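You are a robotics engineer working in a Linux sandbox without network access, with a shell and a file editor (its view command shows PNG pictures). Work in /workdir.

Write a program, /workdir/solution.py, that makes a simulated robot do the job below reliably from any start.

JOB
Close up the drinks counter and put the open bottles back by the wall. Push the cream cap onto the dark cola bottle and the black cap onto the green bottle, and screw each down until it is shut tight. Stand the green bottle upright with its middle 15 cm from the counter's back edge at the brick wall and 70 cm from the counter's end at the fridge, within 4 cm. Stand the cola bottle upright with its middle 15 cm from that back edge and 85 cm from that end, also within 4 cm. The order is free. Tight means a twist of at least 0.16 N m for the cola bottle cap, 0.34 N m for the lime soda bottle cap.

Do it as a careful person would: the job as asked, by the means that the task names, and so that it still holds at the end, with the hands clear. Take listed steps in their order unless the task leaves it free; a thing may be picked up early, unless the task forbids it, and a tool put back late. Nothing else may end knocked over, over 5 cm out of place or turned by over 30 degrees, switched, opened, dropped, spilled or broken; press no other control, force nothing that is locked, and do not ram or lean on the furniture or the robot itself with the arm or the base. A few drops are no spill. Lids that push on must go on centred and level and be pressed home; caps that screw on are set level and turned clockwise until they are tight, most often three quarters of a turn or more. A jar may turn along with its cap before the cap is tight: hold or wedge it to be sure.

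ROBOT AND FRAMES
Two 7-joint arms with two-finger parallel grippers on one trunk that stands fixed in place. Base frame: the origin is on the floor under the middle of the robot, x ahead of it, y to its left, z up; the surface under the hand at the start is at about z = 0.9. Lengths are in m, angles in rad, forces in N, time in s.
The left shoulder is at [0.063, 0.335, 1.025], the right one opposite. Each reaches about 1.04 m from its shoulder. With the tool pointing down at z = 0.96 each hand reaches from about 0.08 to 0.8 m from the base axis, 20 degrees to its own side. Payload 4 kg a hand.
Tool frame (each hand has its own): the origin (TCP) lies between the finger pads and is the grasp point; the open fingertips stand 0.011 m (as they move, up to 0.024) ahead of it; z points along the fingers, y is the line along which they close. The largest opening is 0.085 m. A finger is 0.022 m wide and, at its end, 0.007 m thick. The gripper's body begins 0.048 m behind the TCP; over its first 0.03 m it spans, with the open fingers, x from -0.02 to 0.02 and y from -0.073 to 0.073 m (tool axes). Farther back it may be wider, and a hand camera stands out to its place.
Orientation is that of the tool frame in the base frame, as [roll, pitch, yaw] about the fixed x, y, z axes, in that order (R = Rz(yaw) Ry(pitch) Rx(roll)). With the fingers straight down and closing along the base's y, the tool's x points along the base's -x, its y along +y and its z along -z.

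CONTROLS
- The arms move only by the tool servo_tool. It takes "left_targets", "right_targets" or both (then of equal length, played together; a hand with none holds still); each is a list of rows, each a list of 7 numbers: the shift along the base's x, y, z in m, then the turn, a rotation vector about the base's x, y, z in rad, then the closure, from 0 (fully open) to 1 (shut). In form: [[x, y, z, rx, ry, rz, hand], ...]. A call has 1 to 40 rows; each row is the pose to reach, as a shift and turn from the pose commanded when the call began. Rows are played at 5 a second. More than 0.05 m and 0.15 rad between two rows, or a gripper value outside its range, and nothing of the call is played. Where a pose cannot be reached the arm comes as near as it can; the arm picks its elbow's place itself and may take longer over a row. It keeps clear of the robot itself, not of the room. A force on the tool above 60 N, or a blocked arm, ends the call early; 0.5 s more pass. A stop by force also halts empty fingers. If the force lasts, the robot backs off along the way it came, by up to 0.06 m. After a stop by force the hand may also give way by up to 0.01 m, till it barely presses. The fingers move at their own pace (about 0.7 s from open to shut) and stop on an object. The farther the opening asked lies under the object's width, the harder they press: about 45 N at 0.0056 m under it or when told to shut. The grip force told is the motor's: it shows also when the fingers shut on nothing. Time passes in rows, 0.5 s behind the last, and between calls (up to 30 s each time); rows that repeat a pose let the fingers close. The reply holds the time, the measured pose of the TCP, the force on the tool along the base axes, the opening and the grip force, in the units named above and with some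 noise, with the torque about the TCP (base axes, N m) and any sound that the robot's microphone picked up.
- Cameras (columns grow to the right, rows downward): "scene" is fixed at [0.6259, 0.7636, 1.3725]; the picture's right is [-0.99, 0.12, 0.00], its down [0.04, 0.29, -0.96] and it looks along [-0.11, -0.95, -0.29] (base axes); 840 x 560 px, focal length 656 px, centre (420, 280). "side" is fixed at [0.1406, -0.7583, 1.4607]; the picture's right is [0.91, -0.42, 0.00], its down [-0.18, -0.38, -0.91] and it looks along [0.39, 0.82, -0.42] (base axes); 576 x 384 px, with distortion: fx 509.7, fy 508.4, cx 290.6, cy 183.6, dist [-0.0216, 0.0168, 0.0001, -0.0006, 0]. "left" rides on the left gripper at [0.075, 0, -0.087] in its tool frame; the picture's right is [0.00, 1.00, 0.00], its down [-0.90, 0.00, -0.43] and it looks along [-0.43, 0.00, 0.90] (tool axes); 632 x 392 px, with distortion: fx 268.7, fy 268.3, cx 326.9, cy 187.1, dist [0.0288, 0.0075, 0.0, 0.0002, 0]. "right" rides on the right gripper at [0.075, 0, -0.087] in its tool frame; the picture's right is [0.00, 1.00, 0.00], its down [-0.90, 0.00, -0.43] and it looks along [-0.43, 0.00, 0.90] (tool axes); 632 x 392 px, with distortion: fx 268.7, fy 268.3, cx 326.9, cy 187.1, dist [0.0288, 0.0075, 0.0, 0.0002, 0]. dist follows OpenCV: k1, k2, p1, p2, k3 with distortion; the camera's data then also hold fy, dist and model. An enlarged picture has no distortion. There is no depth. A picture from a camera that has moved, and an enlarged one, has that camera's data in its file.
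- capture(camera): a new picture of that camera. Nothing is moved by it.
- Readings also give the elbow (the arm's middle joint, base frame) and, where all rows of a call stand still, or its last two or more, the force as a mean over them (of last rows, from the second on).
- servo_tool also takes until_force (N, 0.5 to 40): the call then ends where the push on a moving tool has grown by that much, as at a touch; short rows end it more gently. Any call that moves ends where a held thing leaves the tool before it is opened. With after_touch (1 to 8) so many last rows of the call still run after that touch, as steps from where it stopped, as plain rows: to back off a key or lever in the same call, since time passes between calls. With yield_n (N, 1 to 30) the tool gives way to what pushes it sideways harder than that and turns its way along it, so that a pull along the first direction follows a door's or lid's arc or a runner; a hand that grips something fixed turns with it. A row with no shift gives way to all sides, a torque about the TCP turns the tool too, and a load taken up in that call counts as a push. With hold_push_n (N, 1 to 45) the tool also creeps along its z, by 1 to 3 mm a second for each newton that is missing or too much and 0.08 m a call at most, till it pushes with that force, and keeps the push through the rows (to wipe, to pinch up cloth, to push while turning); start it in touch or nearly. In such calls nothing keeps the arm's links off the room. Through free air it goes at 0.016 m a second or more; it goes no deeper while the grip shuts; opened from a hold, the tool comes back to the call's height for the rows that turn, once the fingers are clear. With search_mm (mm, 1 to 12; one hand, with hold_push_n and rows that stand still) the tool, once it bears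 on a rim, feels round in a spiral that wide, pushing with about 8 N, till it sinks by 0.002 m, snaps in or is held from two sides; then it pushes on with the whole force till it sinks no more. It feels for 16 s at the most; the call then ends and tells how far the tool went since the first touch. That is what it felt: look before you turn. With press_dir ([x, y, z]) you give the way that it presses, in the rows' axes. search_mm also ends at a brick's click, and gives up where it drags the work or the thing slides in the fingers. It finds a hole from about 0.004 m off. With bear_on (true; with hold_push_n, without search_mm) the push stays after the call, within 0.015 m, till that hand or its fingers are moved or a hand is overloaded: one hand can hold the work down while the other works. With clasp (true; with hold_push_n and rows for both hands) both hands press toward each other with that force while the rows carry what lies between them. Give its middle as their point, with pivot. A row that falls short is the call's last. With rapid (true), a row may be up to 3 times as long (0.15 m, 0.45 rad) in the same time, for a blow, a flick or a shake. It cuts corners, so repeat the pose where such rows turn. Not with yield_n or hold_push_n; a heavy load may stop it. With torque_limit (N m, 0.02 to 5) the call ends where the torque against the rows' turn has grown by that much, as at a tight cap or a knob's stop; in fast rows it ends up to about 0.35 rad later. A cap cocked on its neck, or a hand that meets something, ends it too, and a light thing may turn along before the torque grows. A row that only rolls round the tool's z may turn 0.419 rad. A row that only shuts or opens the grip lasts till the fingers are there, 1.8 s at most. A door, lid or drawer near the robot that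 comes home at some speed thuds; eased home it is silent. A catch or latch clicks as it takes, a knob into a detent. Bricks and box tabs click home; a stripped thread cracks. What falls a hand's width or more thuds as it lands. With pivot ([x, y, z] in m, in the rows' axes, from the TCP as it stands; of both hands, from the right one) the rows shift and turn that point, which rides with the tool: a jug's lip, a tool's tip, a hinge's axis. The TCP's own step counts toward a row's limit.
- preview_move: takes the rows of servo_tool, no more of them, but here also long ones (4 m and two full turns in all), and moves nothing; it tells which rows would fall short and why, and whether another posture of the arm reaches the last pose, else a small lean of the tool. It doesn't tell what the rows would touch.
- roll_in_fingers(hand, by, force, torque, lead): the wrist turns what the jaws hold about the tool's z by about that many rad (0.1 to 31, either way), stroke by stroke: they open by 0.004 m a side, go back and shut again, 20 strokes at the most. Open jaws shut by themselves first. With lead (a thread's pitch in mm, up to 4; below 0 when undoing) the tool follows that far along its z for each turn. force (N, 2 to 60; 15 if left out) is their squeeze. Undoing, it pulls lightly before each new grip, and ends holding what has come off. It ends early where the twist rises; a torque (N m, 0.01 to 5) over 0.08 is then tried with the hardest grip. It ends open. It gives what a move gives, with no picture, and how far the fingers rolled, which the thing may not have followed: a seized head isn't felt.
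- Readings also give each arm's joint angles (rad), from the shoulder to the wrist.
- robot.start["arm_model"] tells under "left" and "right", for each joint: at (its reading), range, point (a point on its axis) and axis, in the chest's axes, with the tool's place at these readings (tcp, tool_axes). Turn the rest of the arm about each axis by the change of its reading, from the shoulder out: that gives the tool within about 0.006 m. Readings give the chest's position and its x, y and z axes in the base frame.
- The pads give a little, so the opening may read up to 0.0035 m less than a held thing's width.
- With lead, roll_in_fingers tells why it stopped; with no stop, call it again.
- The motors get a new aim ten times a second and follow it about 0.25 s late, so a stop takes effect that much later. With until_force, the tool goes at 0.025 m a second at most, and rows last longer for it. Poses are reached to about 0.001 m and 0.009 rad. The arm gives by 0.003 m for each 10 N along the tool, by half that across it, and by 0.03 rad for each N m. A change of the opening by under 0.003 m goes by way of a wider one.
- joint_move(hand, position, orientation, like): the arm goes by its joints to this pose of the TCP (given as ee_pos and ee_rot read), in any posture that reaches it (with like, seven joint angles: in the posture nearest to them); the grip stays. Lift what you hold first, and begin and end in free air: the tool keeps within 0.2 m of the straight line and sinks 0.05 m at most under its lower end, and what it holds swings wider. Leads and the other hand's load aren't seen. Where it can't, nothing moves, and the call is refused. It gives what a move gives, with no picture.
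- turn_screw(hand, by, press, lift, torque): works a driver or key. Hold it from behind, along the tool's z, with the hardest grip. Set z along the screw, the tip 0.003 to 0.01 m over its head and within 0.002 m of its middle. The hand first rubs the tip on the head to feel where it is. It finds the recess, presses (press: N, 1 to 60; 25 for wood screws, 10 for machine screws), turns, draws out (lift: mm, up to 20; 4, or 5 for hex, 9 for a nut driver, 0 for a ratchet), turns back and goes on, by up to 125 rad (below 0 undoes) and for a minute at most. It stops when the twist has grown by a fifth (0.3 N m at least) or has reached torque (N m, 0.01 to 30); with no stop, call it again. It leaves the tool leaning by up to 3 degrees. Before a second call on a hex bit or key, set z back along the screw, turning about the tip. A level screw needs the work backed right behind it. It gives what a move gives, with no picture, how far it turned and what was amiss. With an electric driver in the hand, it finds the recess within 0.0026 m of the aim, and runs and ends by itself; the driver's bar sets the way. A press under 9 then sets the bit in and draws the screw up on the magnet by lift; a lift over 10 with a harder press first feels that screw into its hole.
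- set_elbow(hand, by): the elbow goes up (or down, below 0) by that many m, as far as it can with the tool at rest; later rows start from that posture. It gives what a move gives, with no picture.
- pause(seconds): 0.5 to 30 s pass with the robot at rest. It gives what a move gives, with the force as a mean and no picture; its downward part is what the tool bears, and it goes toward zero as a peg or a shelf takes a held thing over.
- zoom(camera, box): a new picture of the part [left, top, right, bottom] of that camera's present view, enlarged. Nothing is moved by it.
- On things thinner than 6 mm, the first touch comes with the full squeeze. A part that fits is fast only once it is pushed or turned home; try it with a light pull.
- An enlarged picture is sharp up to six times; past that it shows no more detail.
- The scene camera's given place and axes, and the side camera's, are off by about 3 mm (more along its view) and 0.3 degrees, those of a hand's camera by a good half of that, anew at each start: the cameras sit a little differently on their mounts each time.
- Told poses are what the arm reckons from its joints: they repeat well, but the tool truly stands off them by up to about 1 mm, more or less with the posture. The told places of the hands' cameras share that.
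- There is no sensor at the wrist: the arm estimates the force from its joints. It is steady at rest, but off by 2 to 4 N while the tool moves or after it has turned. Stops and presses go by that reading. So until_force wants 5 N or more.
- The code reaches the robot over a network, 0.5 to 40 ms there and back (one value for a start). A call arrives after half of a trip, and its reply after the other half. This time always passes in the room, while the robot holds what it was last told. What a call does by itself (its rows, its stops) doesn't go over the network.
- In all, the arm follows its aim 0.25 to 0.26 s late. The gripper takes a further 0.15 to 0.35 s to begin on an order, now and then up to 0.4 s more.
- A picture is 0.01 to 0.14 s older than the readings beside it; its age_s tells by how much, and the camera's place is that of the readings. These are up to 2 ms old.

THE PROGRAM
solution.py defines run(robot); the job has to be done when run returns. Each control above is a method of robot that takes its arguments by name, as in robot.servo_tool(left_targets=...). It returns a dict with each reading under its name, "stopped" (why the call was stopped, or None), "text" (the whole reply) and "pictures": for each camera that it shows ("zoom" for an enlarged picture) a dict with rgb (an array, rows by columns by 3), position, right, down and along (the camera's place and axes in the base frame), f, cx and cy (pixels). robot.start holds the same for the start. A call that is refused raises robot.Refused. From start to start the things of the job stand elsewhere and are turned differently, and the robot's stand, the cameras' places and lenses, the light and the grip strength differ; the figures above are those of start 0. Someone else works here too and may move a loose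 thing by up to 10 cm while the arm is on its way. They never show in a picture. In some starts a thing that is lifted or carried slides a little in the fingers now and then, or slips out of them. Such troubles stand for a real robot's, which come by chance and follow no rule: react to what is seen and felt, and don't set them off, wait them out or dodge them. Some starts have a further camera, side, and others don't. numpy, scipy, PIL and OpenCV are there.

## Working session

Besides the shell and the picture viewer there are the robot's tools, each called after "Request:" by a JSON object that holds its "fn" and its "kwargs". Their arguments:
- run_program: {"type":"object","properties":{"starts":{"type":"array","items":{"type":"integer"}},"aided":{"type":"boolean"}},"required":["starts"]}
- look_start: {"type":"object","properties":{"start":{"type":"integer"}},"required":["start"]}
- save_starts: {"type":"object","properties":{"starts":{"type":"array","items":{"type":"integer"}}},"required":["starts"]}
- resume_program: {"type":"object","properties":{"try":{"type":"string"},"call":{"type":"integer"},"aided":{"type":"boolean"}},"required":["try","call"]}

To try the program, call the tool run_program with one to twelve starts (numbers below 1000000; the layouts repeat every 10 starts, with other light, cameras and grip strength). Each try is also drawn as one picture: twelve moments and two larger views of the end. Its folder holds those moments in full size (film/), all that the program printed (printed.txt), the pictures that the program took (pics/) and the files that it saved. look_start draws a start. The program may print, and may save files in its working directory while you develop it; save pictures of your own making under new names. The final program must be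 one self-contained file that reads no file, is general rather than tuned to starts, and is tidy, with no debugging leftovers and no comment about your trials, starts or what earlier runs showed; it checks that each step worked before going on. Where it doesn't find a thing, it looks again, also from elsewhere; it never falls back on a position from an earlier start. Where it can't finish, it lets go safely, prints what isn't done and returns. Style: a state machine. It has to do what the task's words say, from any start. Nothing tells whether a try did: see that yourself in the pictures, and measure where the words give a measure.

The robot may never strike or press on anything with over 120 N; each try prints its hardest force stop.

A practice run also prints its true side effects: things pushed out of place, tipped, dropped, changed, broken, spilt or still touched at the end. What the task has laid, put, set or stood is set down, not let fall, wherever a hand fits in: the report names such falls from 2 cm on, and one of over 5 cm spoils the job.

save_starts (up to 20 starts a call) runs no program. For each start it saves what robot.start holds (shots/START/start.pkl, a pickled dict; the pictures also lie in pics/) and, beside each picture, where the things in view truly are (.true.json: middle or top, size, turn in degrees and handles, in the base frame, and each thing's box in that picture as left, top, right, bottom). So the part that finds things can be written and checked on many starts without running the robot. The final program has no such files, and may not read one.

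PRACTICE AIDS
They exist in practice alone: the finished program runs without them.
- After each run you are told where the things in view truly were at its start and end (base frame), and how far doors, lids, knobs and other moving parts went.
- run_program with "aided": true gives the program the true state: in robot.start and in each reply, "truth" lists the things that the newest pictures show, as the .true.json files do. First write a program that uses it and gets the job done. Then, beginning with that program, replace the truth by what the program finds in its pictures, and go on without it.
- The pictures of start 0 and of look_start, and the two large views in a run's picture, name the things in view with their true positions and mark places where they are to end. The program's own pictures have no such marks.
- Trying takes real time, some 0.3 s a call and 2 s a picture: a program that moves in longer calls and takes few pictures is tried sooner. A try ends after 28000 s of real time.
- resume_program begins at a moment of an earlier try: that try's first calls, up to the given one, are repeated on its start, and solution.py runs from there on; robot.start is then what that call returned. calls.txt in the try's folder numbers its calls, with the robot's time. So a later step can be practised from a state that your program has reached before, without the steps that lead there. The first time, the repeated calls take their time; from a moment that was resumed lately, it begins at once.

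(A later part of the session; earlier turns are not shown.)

View /workdir/tmp/m1.png

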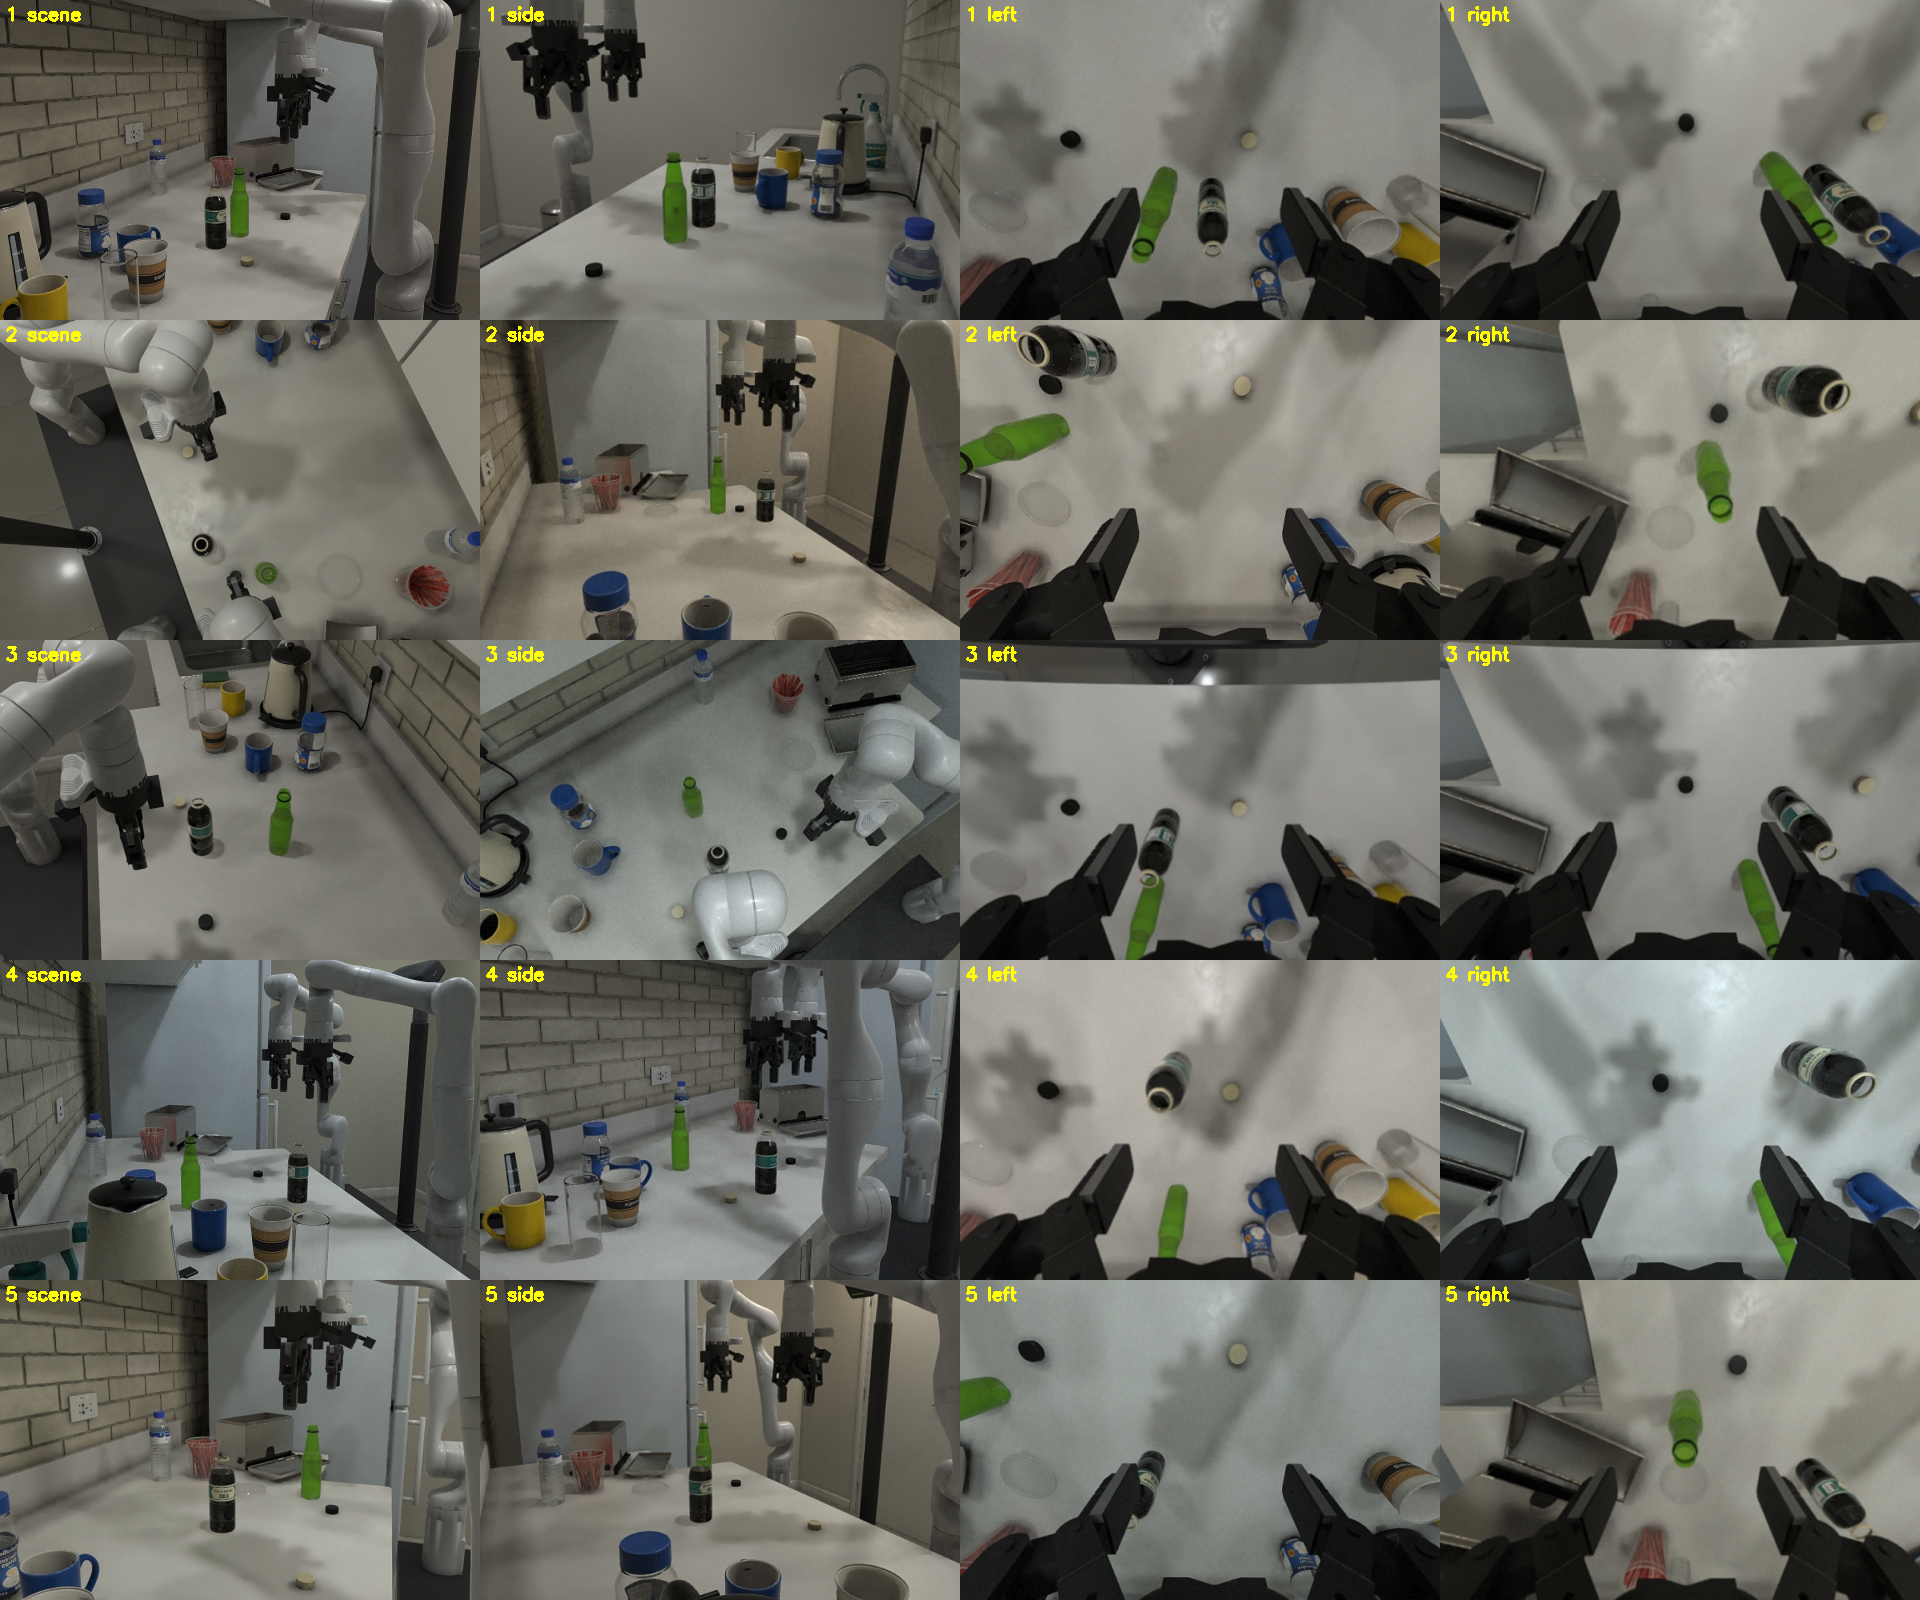

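View /workdir/tmp/m2.png

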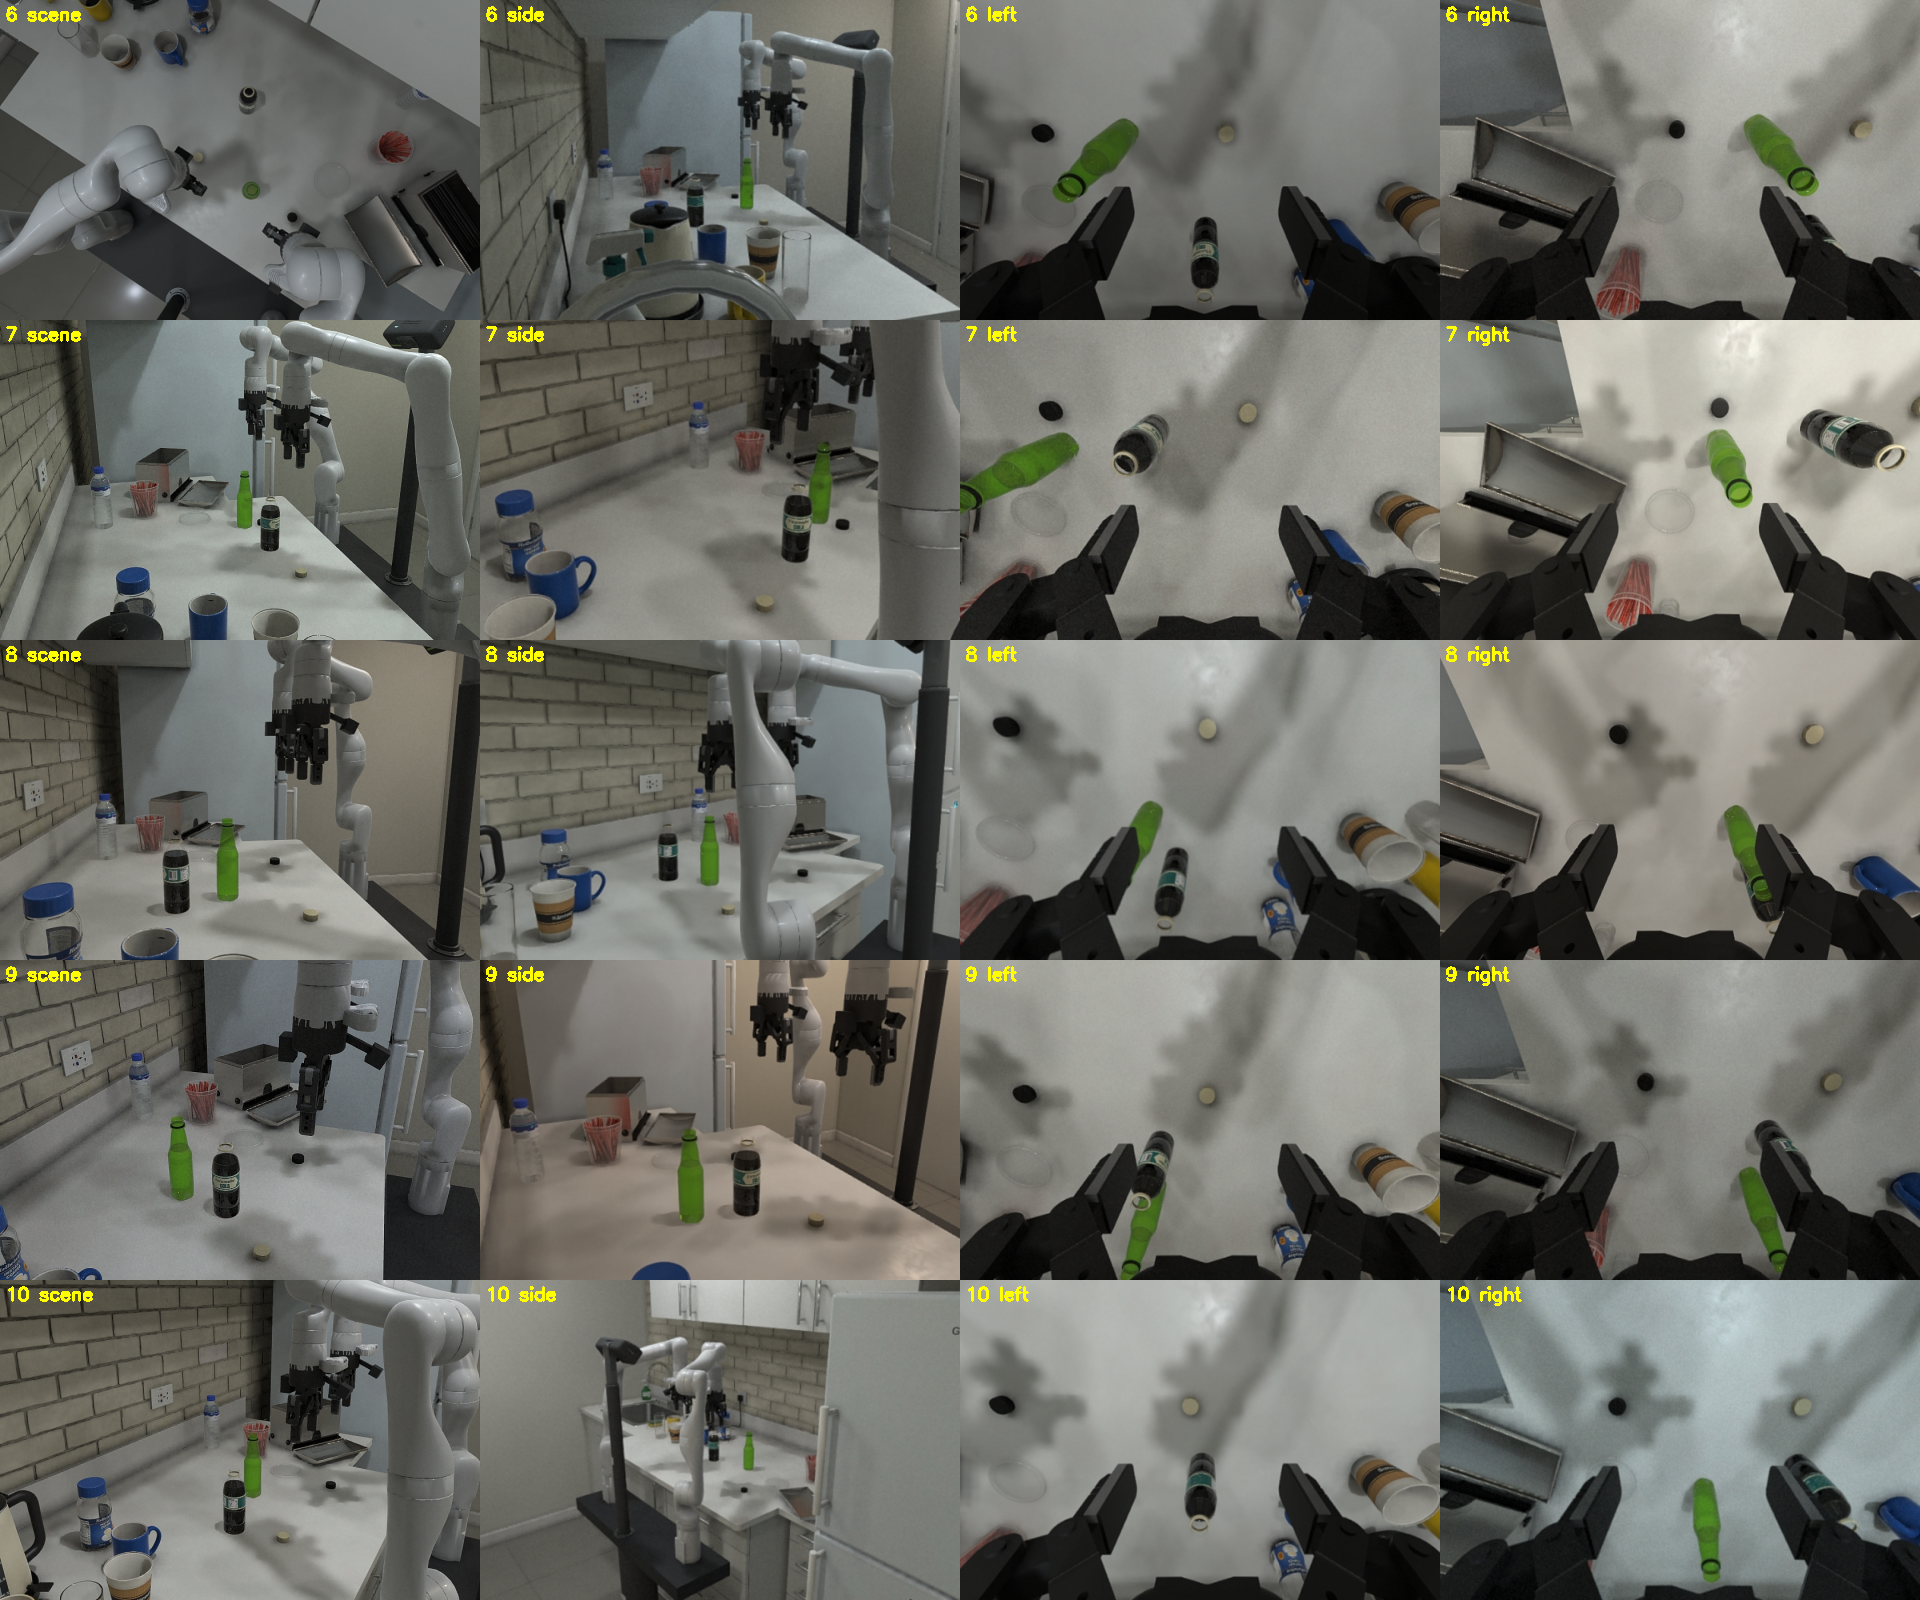

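Request:
{"fn": "look_start", "kwargs": {"start": 3}}

```text
t: 0.0
left_ee_pos: [0.3183, 0.2009, 1.207]
left_ee_rot: [3.141, 0.0, -3.141]
left_ft_force: [0.0, 0.0, 0.0]
left_moment: [0.0, 0.0, 0.0]
left_finger_gap: 0.0853
left_grasp_force: 0.1
left_joint angles: [1.292, -0.086, 0.747, 1.403, 0.059, 1.801, 2.609]
left_elbow: [0.0579, 0.3628, 1.444]
right_ee_pos: [0.365, -0.0891, 1.2066]
right_ee_rot: [3.141, -0.002, -3.141]
right_ft_force: [0.0, 0.0, 0.0]
right_moment: [0.0, 0.0, 0.0]
right_finger_gap: 0.0853
right_grasp_force: 0.0
right_joint angles: [0.56, 0.209, -0.145, 1.11, 0.03, 1.827, 2.447]
right_elbow: [0.136, -0.2889, 1.4371]
chest position: [0.0001, -0.0, 1.025]
chest axes: [[1.0, -0.0002, 0.0], [0.0002, 1.0, 0.0], [0.0, 0.0, 1.0]]
pictures: runs/002_start3/pics/000_scene.png, runs/002_start3/pics/000_right.png, runs/002_start3/pics/000_left.png, runs/002_start3/pics/000_side.png
```

Request:
{"fn": "look_start", "kwargs": {"start": 6}}

```text
t: 0.0
left_ee_pos: [0.341, 0.1589, 1.2067]
left_ee_rot: [-3.142, 0.0, -3.141]
left_ft_force: [0.0, 0.0, 0.0]
left_moment: [0.0, 0.0, 0.0]
left_finger_gap: 0.0852
left_grasp_force: 0.0
left_joint angles: [0.454, 0.058, -0.096, 1.285, 0.005, 1.801, 2.592]
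left_elbow: [0.0842, 0.324, 1.445]
right_ee_pos: [0.3488, -0.1414, 1.2069]
right_ee_rot: [3.142, 0.0, 3.141]
right_ft_force: [0.0, 0.0, 0.0]
right_moment: [0.0, 0.0, 0.0]
right_finger_gap: 0.0852
right_grasp_force: 0.1
right_joint angles: [0.548, 0.094, -0.031, 1.243, 0.002, 1.805, 2.564]
right_elbow: [0.0961, -0.3139, 1.444]
chest position: [-0.0, 0.0002, 1.0246]
chest axes: [[1.0, -0.0002, 0.0], [0.0002, 1.0, 0.0], [0.0, 0.0, 1.0]]
pictures: runs/003_start6/pics/000_scene.png, runs/003_start6/pics/000_right.png, runs/003_start6/pics/000_left.png, runs/003_start6/pics/000_side.png
```

View /workdir/runs/002_start3/pics/000_side.png

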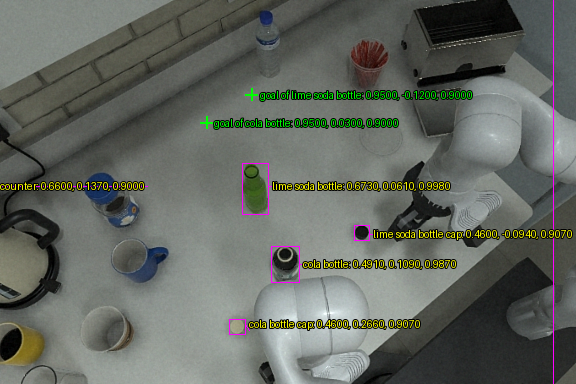

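View /workdir/runs/003_start6/pics/000_scene.png

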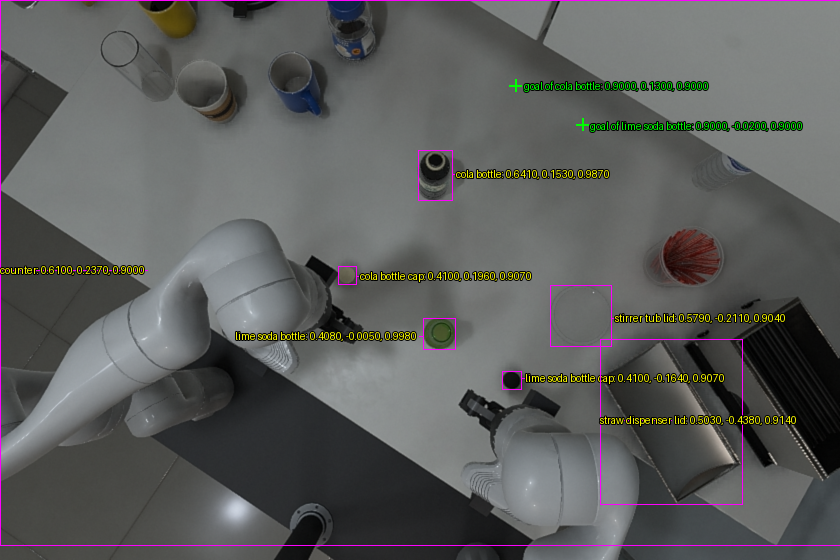

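View /workdir/shots/11/pics/000_scene.png

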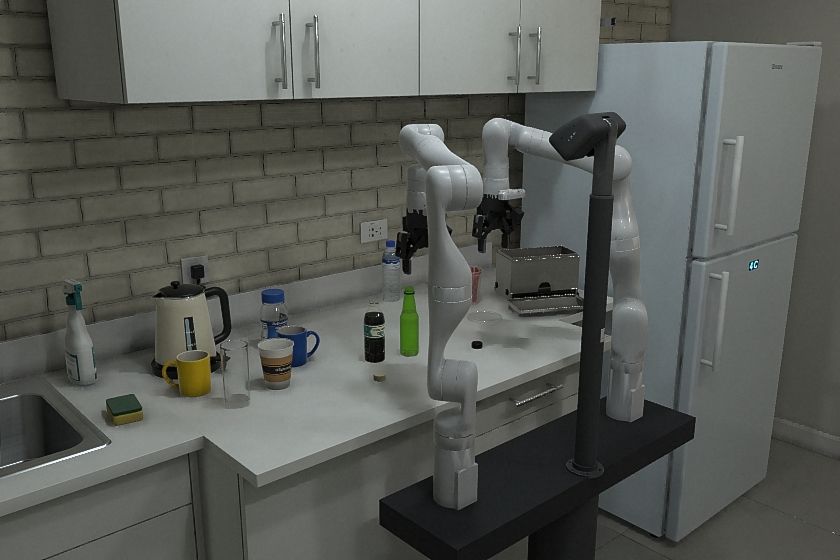

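View /workdir/shots/10/pics/000_side.png

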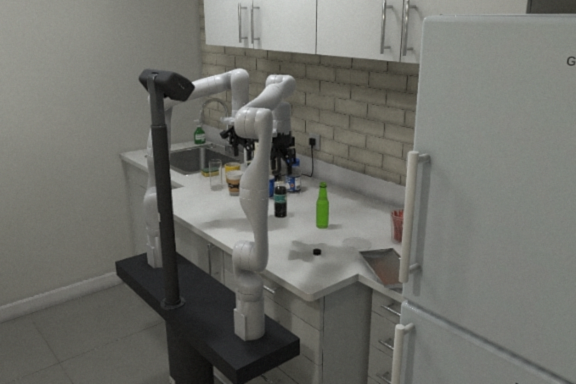

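```bash
cd /workdir; mkdir -p dev; cat > dev/base.py <<'E'
import numpy as np, pickle, time, os
from scipy.spatial.transform import Rotation as Rot
def down(yaw):
    return Rot.from_euler('xyz',[np.pi,0,np.pi+yaw]).as_matrix()
def side(yaw,pitch):
    z=np.array([np.cos(yaw)*np.cos(pitch),np.sin(yaw)*np.cos(pitch),-np.sin(pitch)])
    y=np.array([np.sin(yaw),-np.cos(yaw),0]); return np.column_stack([np.cross(y,z),y,z])
class B:
    def __init__(s,robot):
        s.r=robot; s.last=robot.start; s.grip={h:(0.0 if robot.start[h+'_finger_gap']>0.08 else 1.0) for h in('left','right')}; s.n=0
    def pose(s,h):
        return np.array(s.last[h+'_ee_pos']),Rot.from_euler('xyz',s.last[h+'_ee_rot']).as_matrix()
    def show(s,tag,hs=('left','right'),text=False):
        L=s.last
        print('--',tag,'t',L['t'],'stopped',L['stopped'])
        if text: print(L['text']); return
        for h in hs:
            print('    ',h,L[h+'_ee_pos'],L[h+'_ee_rot'],'F',L[h+'_ft_force'],'M',L[h+'_moment'],'gap',L[h+'_finger_gap'],L[h+'_grasp_force'],'q',L[h+'_joint angles'],'el',L[h+'_elbow'])
        for l in L['text'].split('\n'):
            if not l.startswith(('left_','right_','t:','chest')): print('     |',l)
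    def rows(s,h,p,R,v=0.2,w=0.7,grip=None,rv=None,n=None):
        p0,R0=s.pose(h)
        d=np.array(p)-p0 if p is not None else np.zeros(3)
        if rv is None: rv=Rot.from_matrix(R@R0.T).as_rotvec() if R is not None else np.zeros(3)
        rv=np.array(rv,float)
        if grip is not None: s.grip[h]=grip
        n=n or int(min(40,max(1,np.ceil(np.linalg.norm(d)/(v/5)),np.ceil(np.linalg.norm(rv)/(w/5)))))
        return [[*map(float,d*k/n),*map(float,rv*k/n),s.grip[h]] for k in range(1,n+1)]
    def move(s,h,p=None,R=None,v=0.2,w=0.7,grip=None,rv=None,n=None,tag='move',**kw):
        s.last=s.r.servo_tool(**{h+'_targets':s.rows(h,p,R,v,w,grip,rv,n)},**kw); s.show(tag,(h,)); return s.last
    def jm(s,h,p,R,like=None):
        kw={} if like is None else {'like':[float(x) for x in like]}
        try:
            s.last=s.r.joint_move(hand=h,position=[float(x) for x in p],orientation=[float(x) for x in Rot.from_matrix(R).as_euler('xyz')],**kw); s.show('jm',(h,))
        except s.r.Refused as e: print('refused',e)
    def cap(s,c,name=None,box=None):
        r=s.r.capture(camera=c) if box is None else s.r.zoom(camera=c,box=box)
        p=dict(r['pictures'][c if box is None else 'zoom']); p['truth']=r.get('truth'); p['cam']=c
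        p['read']={k:v for k,v in r.items() if k not in('pictures','truth')}
        s.n+=1
        pickle.dump(p,open(f'p{s.n:02d}_{name or c}.pkl','wb')); return p
E
cat > dev/e1.py <<'E'
def run(robot):
    b=B(robot); print(os.getcwd(), robot.start.keys()); print(robot.start.get('truth'))
    t=time.time()
    r=b.move('right',[0.40,-0.2,1.25],rv=[0,0,np.pi/2]); print(r.keys(),r['pictures'].keys() if 'pictures' in r else None,time.time()-t); print(r['text'])
    r=b.move('left',[0.40,0.2,1.25],rv=[0,0,np.pi/2])
    for h in ('left','right'):
      for sg in (1,-1):
        r=robot.preview_move(**{h+'_targets':[[0,0,0,0,0,sg*1.5,0],[0,0,0,0,0,sg*3.0,0]]}); print(h,sg,{k:v for k,v in r.items()})
    p=b.cap('left'); print(p['read'])
E
cat dev/base.py dev/e1.py > solution.py
```

```text
(no output)
```

Request:
{"fn": "run_program", "kwargs": {"starts": [0], "aided": true}}

```text
start 0: the program ran to its end; ended at 8 s after 7 calls; force stops 0; side effects: none; picture: runs/004_start0/film.png
truly, at the start (base frame, m): cola bottle middle [0.54, 0.111, 0.987], turned 59.0 degrees; lime soda bottle middle [0.599, -0.095, 0.998], turned 37.0 degrees; counter top [0.61, 0.137, 0.9], turned -90.0 degrees; cola bottle cap middle [0.41, 0.09, 0.907], turned -90.0 degrees; lime soda bottle cap middle [0.41, -0.27, 0.907], turned -90.0 degrees; stirrer tub lid middle [0.579, -0.311, 0.904], turned -90.0 degrees
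truly, at the end (base frame, m): cola bottle middle [0.54, 0.111, 0.987], turned 59.0 degrees; lime soda bottle middle [0.599, -0.095, 0.998], turned 37.0 degrees; counter top [0.61, 0.137, 0.9], turned -90.0 degrees; lime soda bottle cap middle [0.41, -0.27, 0.907], turned -90.0 degrees; cola bottle cap middle [0.41, 0.09, 0.907], turned -90.0 degrees; stirrer tub lid middle [0.579, -0.311, 0.904], turned -90.0 degrees; mug middle [0.65, 0.35, 0.947], turned -110.0 degrees; paper cup middle [0.55, 0.48, 0.956], turned -90.0 degrees
001 m and 1.484 rad; another posture of the arm reaches the last pose)', 'truth': [{'name': 'cola bottle', 'centre': [0.54, 0.111, 0.987], 'size': [0.058, 0.058, 0.175], 'yaw': 59.0, 'tilt': 0, 'foot_top_z': [0.9, 1.075]}, {'name': 'lime soda bottle', 'centre': [0.599, -0.095, 0.998], 'size': [0.053, 0.053, 0.196], 'yaw': 37.0, 'tilt': 0, 'foot_top_z': [0.9, 1.096]}, {'name': 'counter', 'top': [0.61, 0.137, 0.9], 'size': [1.217, 0.832], 'yaw': -90.0}, {'name': 'lime soda bottle cap', 'centre': [0.41, -0.27, 0.907], 'size': [0.032, 0.032, 0.015], 'yaw': -90.0, 'tilt': 0, 'foot_top_z': [0.9, 0.915]}, {'name': 'cola bottle cap', 'centre': [0.41, 0.09, 0.907], 'size': [0.032, 0.032, 0.015], 'yaw': -90.0, 'tilt': 0, 'foot_top_z': [0.9, 0.915]}, {'name': 'stirrer tub lid', 'centre': [0.579, -0.311, 0.904], 'size': [0.112, 0.118, 0.008], 'yaw': -90.0, 'tilt': 0, 'foot_top_z': [0.9, 0.908]}, {'name': 'mug', 'centre': [0.65, 0.35, 0.947], 'size': [0.116, 0.078, 0.095], 'yaw': -110.0, 'tilt': 0, 'foot_top_z': [0.9, 0.995], 'handles': [[0.632, 0.3, 0.955]]}, {'name': 'paper cup', 'centre': [0.55, 0.48, 0.956], 'size': [0.09, 0.088, 0.112], 'yaw': -90.0, 'tilt': 0, 'foot_top_z': [0.9, 1.012]}], 'pictures': {}}
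right -1 {'stopped': None, 'text': 'every row is in reach', 'every row is in reach': '', 'truth': [{'name': 'cola bottle', 'centre': [0.54, 0.111, 0.987], 'size': [0.058, 0.058, 0.175], 'yaw': 59.0, 'tilt': 0, 'foot_top_z': [0.9, 1.075]}, {'name': 'lime soda bottle', 'centre': [0.599, -0.095, 0.998], 'size': [0.053, 0.053, 0.196], 'yaw': 37.0, 'tilt': 0, 'foot_top_z': [0.9, 1.096]}, {'name': 'counter', 'top': [0.61, 0.137, 0.9], 'size': [1.217, 0.832], 'yaw': -90.0}, {'name': 'lime soda bottle cap', 'centre': [0.41, -0.27, 0.907], 'size': [0.032, 0.032, 0.015], 'yaw': -90.0, 'tilt': 0, 'foot_top_z': [0.9, 0.915]}, {'name': 'cola bottle cap', 'centre': [0.41, 0.09, 0.907], 'size': [0.032, 0.032, 0.015], 'yaw': -90.0, 'tilt': 0, 'foot_top_z': [0.9, 0.915]}, {'name': 'stirrer tub lid', 'centre': [0.579, -0.311, 0.904], 'size': [0.112, 0.118, 0.008], 'yaw': -90.0, 'tilt': 0, 'foot_top_z': [0.9, 0.908]}, {'name': 'mug', 'centre': [0.65, 0.35, 0.947], 'size': [0.116, 0.078, 0.095], 'yaw': -110.0, 'tilt': 0, 'foot_top_z': [0.9, 0.995], 'handles': [[0.632, 0.3, 0.955]]}, {'name': 'paper cup', 'centre': [0.55, 0.48, 0.956], 'size': [0.09, 0.088, 0.112], 'yaw': -90.0, 'tilt': 0, 'foot_top_z': [0.9, 1.012]}], 'pictures': {}}
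{'stopped': None, 'text': 'taken', 'taken': ''}
```

```bash
cd /workdir; ls -R runs/004_start0; cat runs/004_start0/calls.txt | cut -c1-300; sed "s/'truth'.*//" runs/004_start0/printed.txt | cut -c1-700
```

```text
runs/004_start0:
calls.txt
film
film.png
p01_left.pkl
pics
printed.txt
solution.py

runs/004_start0/film:
00_0s.png
01_0s.png
02_0s.png
03_5s.png
04_5s.png
05_5s.png
06_5s.png
07_5s.png
08_5s.png
09_8s.png
10_8s.png
11_8s.png

runs/004_start0/pics:
000_left.json
000_left.png
000_right.json
000_right.png
000_scene.json
000_scene.png
000_side.json
000_side.png
008_left.json
008_left.png
1 5.2 s servo_tool
2 8.1 s servo_tool
3 8.1 s preview_move
4 8.2 s preview_move
5 8.2 s preview_move
6 8.2 s preview_move
7 8.2 s capture
/workdir/runs/004_start0 dict_keys(['stopped', 'text', 't', 'left_ee_pos', 'left_ee_rot', 'left_ft_force', 'left_moment', 'left_finger_gap', 'left_grasp_force', 'left_joint angles', 'left_elbow', 'right_ee_pos', 'right_ee_rot', 'right_ft_force', 'right_moment', 'right_finger_gap', 'right_grasp_force', 'right_joint angles', 'right_elbow', 'chest position', 'chest axes', 
[{'name': 'cola bottle', 'centre': [0.54, 0.111, 0.987], 'size': [0.058, 0.058, 0.175], 'yaw': 59.0, 'tilt': 0, 'foot_top_z': [0.9, 1.075]}, {'name': 'lime soda bottle', 'centre': [0.599, -0.095, 0.998], 'size': [0.053, 0.053, 0.196], 'yaw': 37.0, 'tilt': 0, 'foot_top_z': [0.9, 1.096]}, {'name': 'counter', 'top': [0.61, 0.137, 0.9], 'size': [1.217, 0.832], 'yaw': -90.0}, {'name': 'cola bottle cap', 'centre': [0.41, 0.09, 0.907], 'size': [0.032, 0.032, 0.015], 'yaw': -90.0, 'tilt': 0, 'foot_top_z': [0.9, 0.915]}, {'name': 'lime soda bottle cap', 'centre': [0.41, -0.27, 0.907], 'size': [0.032, 0.032, 0.015], 'yaw': -90.0, 'tilt': 0, 'foot_top_z': [0.9, 0.915]}, {'name': 'stirrer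 tub lid', 'cen
-- move t 5.2 stopped None
     right [0.3709, -0.195, 1.2323] [3.138, 0.007, -2.183] F [2.0, 1.6, 1.1] M [0.02, 0.37, 0.18] gap 0.0851 0.1 q [2.532, -0.515, 1.269, 1.189, 0.555, 2.042, 3.074] el [0.2311, -0.4379, 1.3941]
     | right hand out of reach, approached as far as the arm can: row 8 (row 8: joint 6, 7 at its end (1 is at the shoulder); short by 0.006 m and 0.087 rad)
     | right joints allow a turn about the tool's z of: [6.283, 0.0]
dict_keys(['stopped', 'text', 't', 'left_ee_pos', 'left_ee_rot', 'left_ft_force', 'left_moment', 'left_finger_gap', 'left_grasp_force', 'left_joint angles', 'left_elbow', 'right_ee_pos', 'right_ee_rot', 'right_ft_force', 'right_moment', 'right_finger_gap', 'right_grasp_force', 'right_joint angles', 'right_elbow', 'right hand out of reach, approached as far as the arm can', "right joints allow a turn about the tool's z of", 'chest position', 'chest axes', 
t: 5.2
left_ee_pos: [0.3587, 0.1146, 1.2071]
left_ee_rot: [3.141, 0.0, 3.141]
left_ft_force: [1.0, 0.3, 0.5]
left_moment: [0.01, 0.21, 0.07]
left_finger_gap: 0.0851
left_grasp_force: 0.1
left_joint angles: [0.522, 0.155, -0.126, 1.175, 0.021, 1.813, 2.499]
left_elbow: [0.118, 0.303, 1.441]
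right_ee_pos: [0.3709, -0.195, 1.2323]
right_ee_rot: [3.138, 0.007, -2.183]
right_ft_force: [2.0, 1.6, 1.1]
right_moment: [0.02, 0.37, 0.18]
right_finger_gap: 0.0851
right_grasp_force: 0.1
right_joint angles: [2.532, -0.515, 1.269, 1.189, 0.555, 2.042, 3.074]
right_elbow: [0.2311, -0.4379, 1.3941]
right hand out of reach, approached as far as the arm can: row 8 (row 8: joint 6, 7 at its end (1 is at the shoulder); short by 0.006 m and 0.087 rad)
right joints allow a turn about the tool's z of: [6.283, 0.0]
chest position: [-0.0, -0.0, 1.025]
chest axes: [[1.0, 0.0, 0.0], [0.0, 1.0, 0.0], [0.0, 0.0, 1.0]]
-- move t 8.1 stopped None
     left [0.4002, 0.2002, 1.2499] [-3.14, -0.002, -1.568] F [-1.7, 0.5, -1.2] M [0.05, -0.12, 0.0] gap 0.0851 0.0 q [0.436, 0.171, 0.105, 1.009, -0.021, 1.96, 1.225] el [0.1281, 0.3041, 1.4391]
     | left joints allow a turn about the tool's z of: [1.92, -4.363]
left 1 {'stopped': None, 'text': 'every row is in reach', 'every row is in reach': '', 
left -1 {'stopped': None, 'text': 'left hand would fall short: row 2 (row 2: joint 6, 7 at its end (1 is at the shoulder); short by 0.001 m and 0.681 rad; another posture of the arm reaches the last pose)', 'left hand would fall short': 'row 2 (row 2: joint 6, 7 at its end (1 is at the shoulder); short by 0.001 m and 0.681 rad; another posture of the arm reaches the last pose)', 
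right 1 {'stopped': None, 'text': 'right hand would fall short: row 1, 2 (row 1: joint 6, 7 at its end (1 is at the shoulder); short by 0.001 m and 1.484 rad; another posture of the arm reaches the last pose)', 'right hand would fall short': 'row 1, 2 (row 1: joint 6, 7 at its end (1 is at the shoulder); short by 0.001 m and 1.484 rad; another posture of the arm reaches the last pose)', 
right -1 {'stopped': None, 'text': 'every row is in reach', 'every row is in reach': '', 
{'stopped': None, 'text': 'taken', 'taken': ''}
```

```bash
cd /workdir; cat >> dev/base.py <<'E'

def wrap(a): return (a+np.pi)%(2*np.pi)-np.pi
SH={'left':np.array([0.063,0.335,1.025]),'right':np.array([0.063,-0.335,1.025])}
def state(b,h):
    p,R=b.pose(h); y=R[:,1]; psi=np.arctan2(y[0],-y[1]); hd=np.array([np.cos(psi),np.sin(psi),0])
    th=np.arctan2(-R[2,2],R[:,2]@hd)
    w=p-0.31*R[:,2]; az=np.arctan2(*(w-SH[h])[1::-1]); q7=b.last[h+'_joint angles'][6]
    guess=az-q7 if h=='left' else az+q7
    if th<1.0: guess=0
    return np.array([*p,guess+wrap(psi-guess),th])
def go(b,h,*wps,v=0.2,w=0.65,grip=None,tag='go',**kw):
    p0,R0=b.pose(h); s=state(b,h); rows=[]
    if grip is not None: b.grip[h]=grip
    prev=np.zeros(3)
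    for t in wps:
        t=np.array(t,float); d=t-s
        n=int(max(1,np.ceil(np.linalg.norm(d[:3])/(v/5)),np.ceil(np.linalg.norm(d[3:])/(w/5))))
        for k in range(1,n+1):
            u=s+d*k/n; rows.append(u)
        s=t
    while rows:
        p0,R0=b.pose(h); out=[]
        while rows and len(out)<40:
            u=rows[0]; rv=Rot.from_matrix(side(u[3],u[4])@R0.T).as_rotvec()
            if np.linalg.norm(rv)>2.8: break
            rows.pop(0); out.append([*map(float,u[:3]-p0),*map(float,rv),b.grip[h]])
        b.last=b.r.servo_tool(**{h+'_targets':out},**kw); b.show(tag,(h,))
        if b.last['stopped']: break
    return b.last
def T(b,name,cam='scene'):
    for o in b.r.capture(camera=cam)['truth']:
        if o['name']==name: return o
def TT(b):
    for o in b.last.get('truth') or []:
        if 'bottle' in o['name']: print('      T',o)
E
cat > dev/e2.py <<'E'
def run(robot):
    b=B(robot); H=np.pi/2
    tr={o['name']:o for o in robot.start['truth']}
    print(state(b,'left'),state(b,'right'))
    go(b,'right',[0.40,-0.35,1.22,0.0,H-0.1]); b.cap('right','sv')
    go(b,'right',[0.45,-0.50,1.25,-0.8,0.8]); b.cap('right','end')
    go(b,'right',[0.40,-0.55,1.22,-1.4,0.8]); b.cap('right','end2')
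    go(b,'right',[0.52,-0.2,1.25,0.0,0.35]); b.cap('right','wall')
    go(b,'left',[0.40,0.3,1.22,0.0,H-0.1]); b.cap('left','sv')
    go(b,'left',[0.52,0.15,1.25,0.0,0.35]); b.cap('left','wall')
    go(b,'right',[0.40,-0.3,1.2,0.0,H])
    g=np.array(tr['lime soda bottle']['centre']); psi=-0.15; th=0.25
    # cola by the left hand
    g=np.array(tr['cola bottle']['centre']); psi=-1.3
    hd=np.array([np.cos(psi),np.sin(psi)])
    go(b,'left',[*(g[:2]-0.09*hd),1.2,psi,0.5]); b.cap('left','pre0')
    go(b,'left',[*(g[:2]-0.09*hd),1.05,psi,th]); b.cap('left','pre1')
    go(b,'left',[*(g[:2]-0.07*hd),0.98,psi,th]); b.cap('left','pre2')
    go(b,'left',[*(g[:2]),0.98,psi,th],v=0.08); b.cap('left','at')
    b.move('left',grip=1.0,tag='close'); b.cap('left','closed'); b.cap('scene'); b.cap('side'); TT(b)
    c=np.array(tr['cola bottle cap']['centre'])
    go(b,'left',[*(g[:2]),0.995,psi,th],v=0.05); b.last=robot.pause(seconds=1); b.show('weigh'); TT(b)
    b.cap('scene','z',[300,250,600,550])
E
cat dev/base.py dev/e2.py > solution.py
```

```text
(no output)
```

Request:
{"fn": "run_program", "kwargs": {"starts": [0], "aided": true}}

```text
start 0: the program ran to its end; ended at 38 s after 30 calls; force stops 0; side effects: cola bottle is still touched; picture: runs/005_start0/film.png
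truly, at the start (base frame, m): cola bottle middle [0.54, 0.111, 0.987], turned 59.0 degrees; lime soda bottle middle [0.599, -0.095, 0.998], turned 37.0 degrees; counter top [0.61, 0.137, 0.9], turned -90.0 degrees; cola bottle cap middle [0.41, 0.09, 0.907], turned -90.0 degrees; lime soda bottle cap middle [0.41, -0.27, 0.907], turned -90.0 degrees; stirrer tub lid middle [0.579, -0.311, 0.904], turned -90.0 degrees
truly, at the end (base frame, m): cola bottle middle [0.539, 0.11, 0.988], turned 60.0 degrees; lime soda bottle middle [0.599, -0.095, 0.998], turned 37.0 degrees; counter top [0.61, 0.137, 0.9], turned -90.0 degrees; cola bottle cap middle [0.41, 0.09, 0.907], turned -90.0 degrees; mug middle [0.65, 0.35, 0.947], turned -110.0 degrees; lime soda bottle cap middle [0.41, -0.27, 0.907], turned -90.0 degrees; coffee jar middle [0.8, 0.335, 0.981], turned -90.0 degrees; stirrer tub lid middle [0.579, -0.311, 0.904], turned -90.0 degrees; coffee jar lid middle [0.8, 0.335, 1.053], turned -90.0 degrees; paper cup middle [0.55, 0.48, 0.956], turned -90.0 degrees; straw dispenser lid middle [0.503, -0.538, 0.914], turned -117.0 degrees; coffee stirrer middle [0.71, -0.405, 0.96], turned 160.0 degrees; coffee stirrer middle [0.715, -0.392, 0.958], turned 126.0 degrees; coffee stirrer middle [0.718, -0.383, 0.958], turned 105.0 degrees; coffee stirrer middle [0.714, -0.403, 0.959], turned 136.0 degrees; coffee stirrer middle [0.717, -0.403, 0.959], turned 142.0 degrees
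truly, parts that move: front dispenser knob turns from 0 (shut) to 165 (open) degrees: 0 at the start, 0 to 0 on the way, 0 at the end
topped None
     left [0.5405, 0.1117, 0.979] [-3.14, -1.321, -1.299] F [-1.3, 0.3, 2.2] M [0.1, 0.47, 0.06] gap 0.0851 0.1 q [2.161, -1.557, 1.52, 2.03, 0.845, 0.377, 0.717] el [0.3041, 0.673, 1.0369]
     | left joints allow a turn about the tool's z of: [2.793, -5.585]
-- close t 35.7 stopped None
     left [0.54, 0.1118, 0.979] [-3.141, -1.319, -1.297] F [-0.3, 0.9, 0.2] M [-0.17, 0.26, -0.01] gap 0.0557 44.6 q [2.161, -1.557, 1.52, 2.032, 0.845, 0.379, 0.717] el [0.3041, 0.673, 1.0369]
     | left joints allow a turn about the tool's z of: [2.793, -5.585]
      T {'name': 'cola bottle', 'centre': [0.54, 0.111, 0.988], 'size': [0.058, 0.058, 0.175], 'yaw': 59.0, 'tilt': 0, 'foot_top_z': [0.9, 1.075]}
      T {'name': 'lime soda bottle', 'centre': [0.599, -0.095, 0.998], 'size': [0.053, 0.053, 0.196], 'yaw': 37.0, 'tilt': 0, 'foot_top_z': [0.9, 1.096]}
      T {'name': 'cola bottle cap', 'centre': [0.41, 0.09, 0.907], 'size': [0.032, 0.032, 0.015], 'yaw': -90.0, 'tilt': 0, 'foot_top_z': [0.9, 0.915]}
      T {'name': 'lime soda bottle cap', 'centre': [0.41, -0.27, 0.907], 'size': [0.032, 0.032, 0.015], 'yaw': -90.0, 'tilt': 0, 'foot_top_z': [0.9, 0.915]}
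-- go t 36.8 stopped None
     left [0.5398, 0.1105, 0.996] [3.124, -1.318, -1.28] F [-1.6, 2.4, 1.4] M [-0.09, 0.37, -0.14] gap 0.0557 22.8 q [2.164, -1.522, 1.492, 2.026, 0.82, 0.387, 0.693] el [0.304, 0.672, 1.0519]
     | left joints allow a turn about the tool's z of: [2.793, -5.585]
-- weigh t 38.3 stopped None
     left [0.5397, 0.1106, 0.996] [3.131, -1.318, -1.286] F [-2.3, 2.6, 2.8] M [-0.1, 0.28, -0.05] gap 0.0552 44.4 q [2.164, -1.522, 1.492, 2.026, 0.822, 0.387, 0.695] el [0.304, 0.6719, 1.0512]
     right [0.4003, -0.2997, 1.2004] [-3.141, 0.005, 0.004] F [-1.2, 0.5, -4.1] M [-0.17, -0.65, -0.21] gap 0.0851 0.1 q [0.668, 0.084, 0.665, 1.292, -0.052, 1.789, -0.012] el [0.0948, -0.311, 1.4438]
      T {'name': 'cola bottle', 'centre': [0.539, 0.11, 0.988], 'size': [0.058, 0.058, 0.175], 'yaw': 60.0, 'tilt': 0, 'foot_top_z': [0.9, 1.075]}
      T {'name': 'lime soda bottle', 'centre': [0.599, -0.095, 0.998], 'size': [0.053, 0.053, 0.196], 'yaw': 37.0, 'tilt': 0, 'foot_top_z': [0.9, 1.096]}
      T {'name': 'cola bottle cap', 'centre': [0.41, 0.09, 0.907], 'size': [0.032, 0.032, 0.015], 'yaw': -90.0, 'tilt': 0, 'foot_top_z': [0.9, 0.915]}
      T {'name': 'lime soda bottle cap', 'centre': [0.41, -0.27, 0.907], 'size': [0.032, 0.032, 0.015], 'yaw': -90.0, 'tilt': 0, 'foot_top_z': [0.9, 0.915]}
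```

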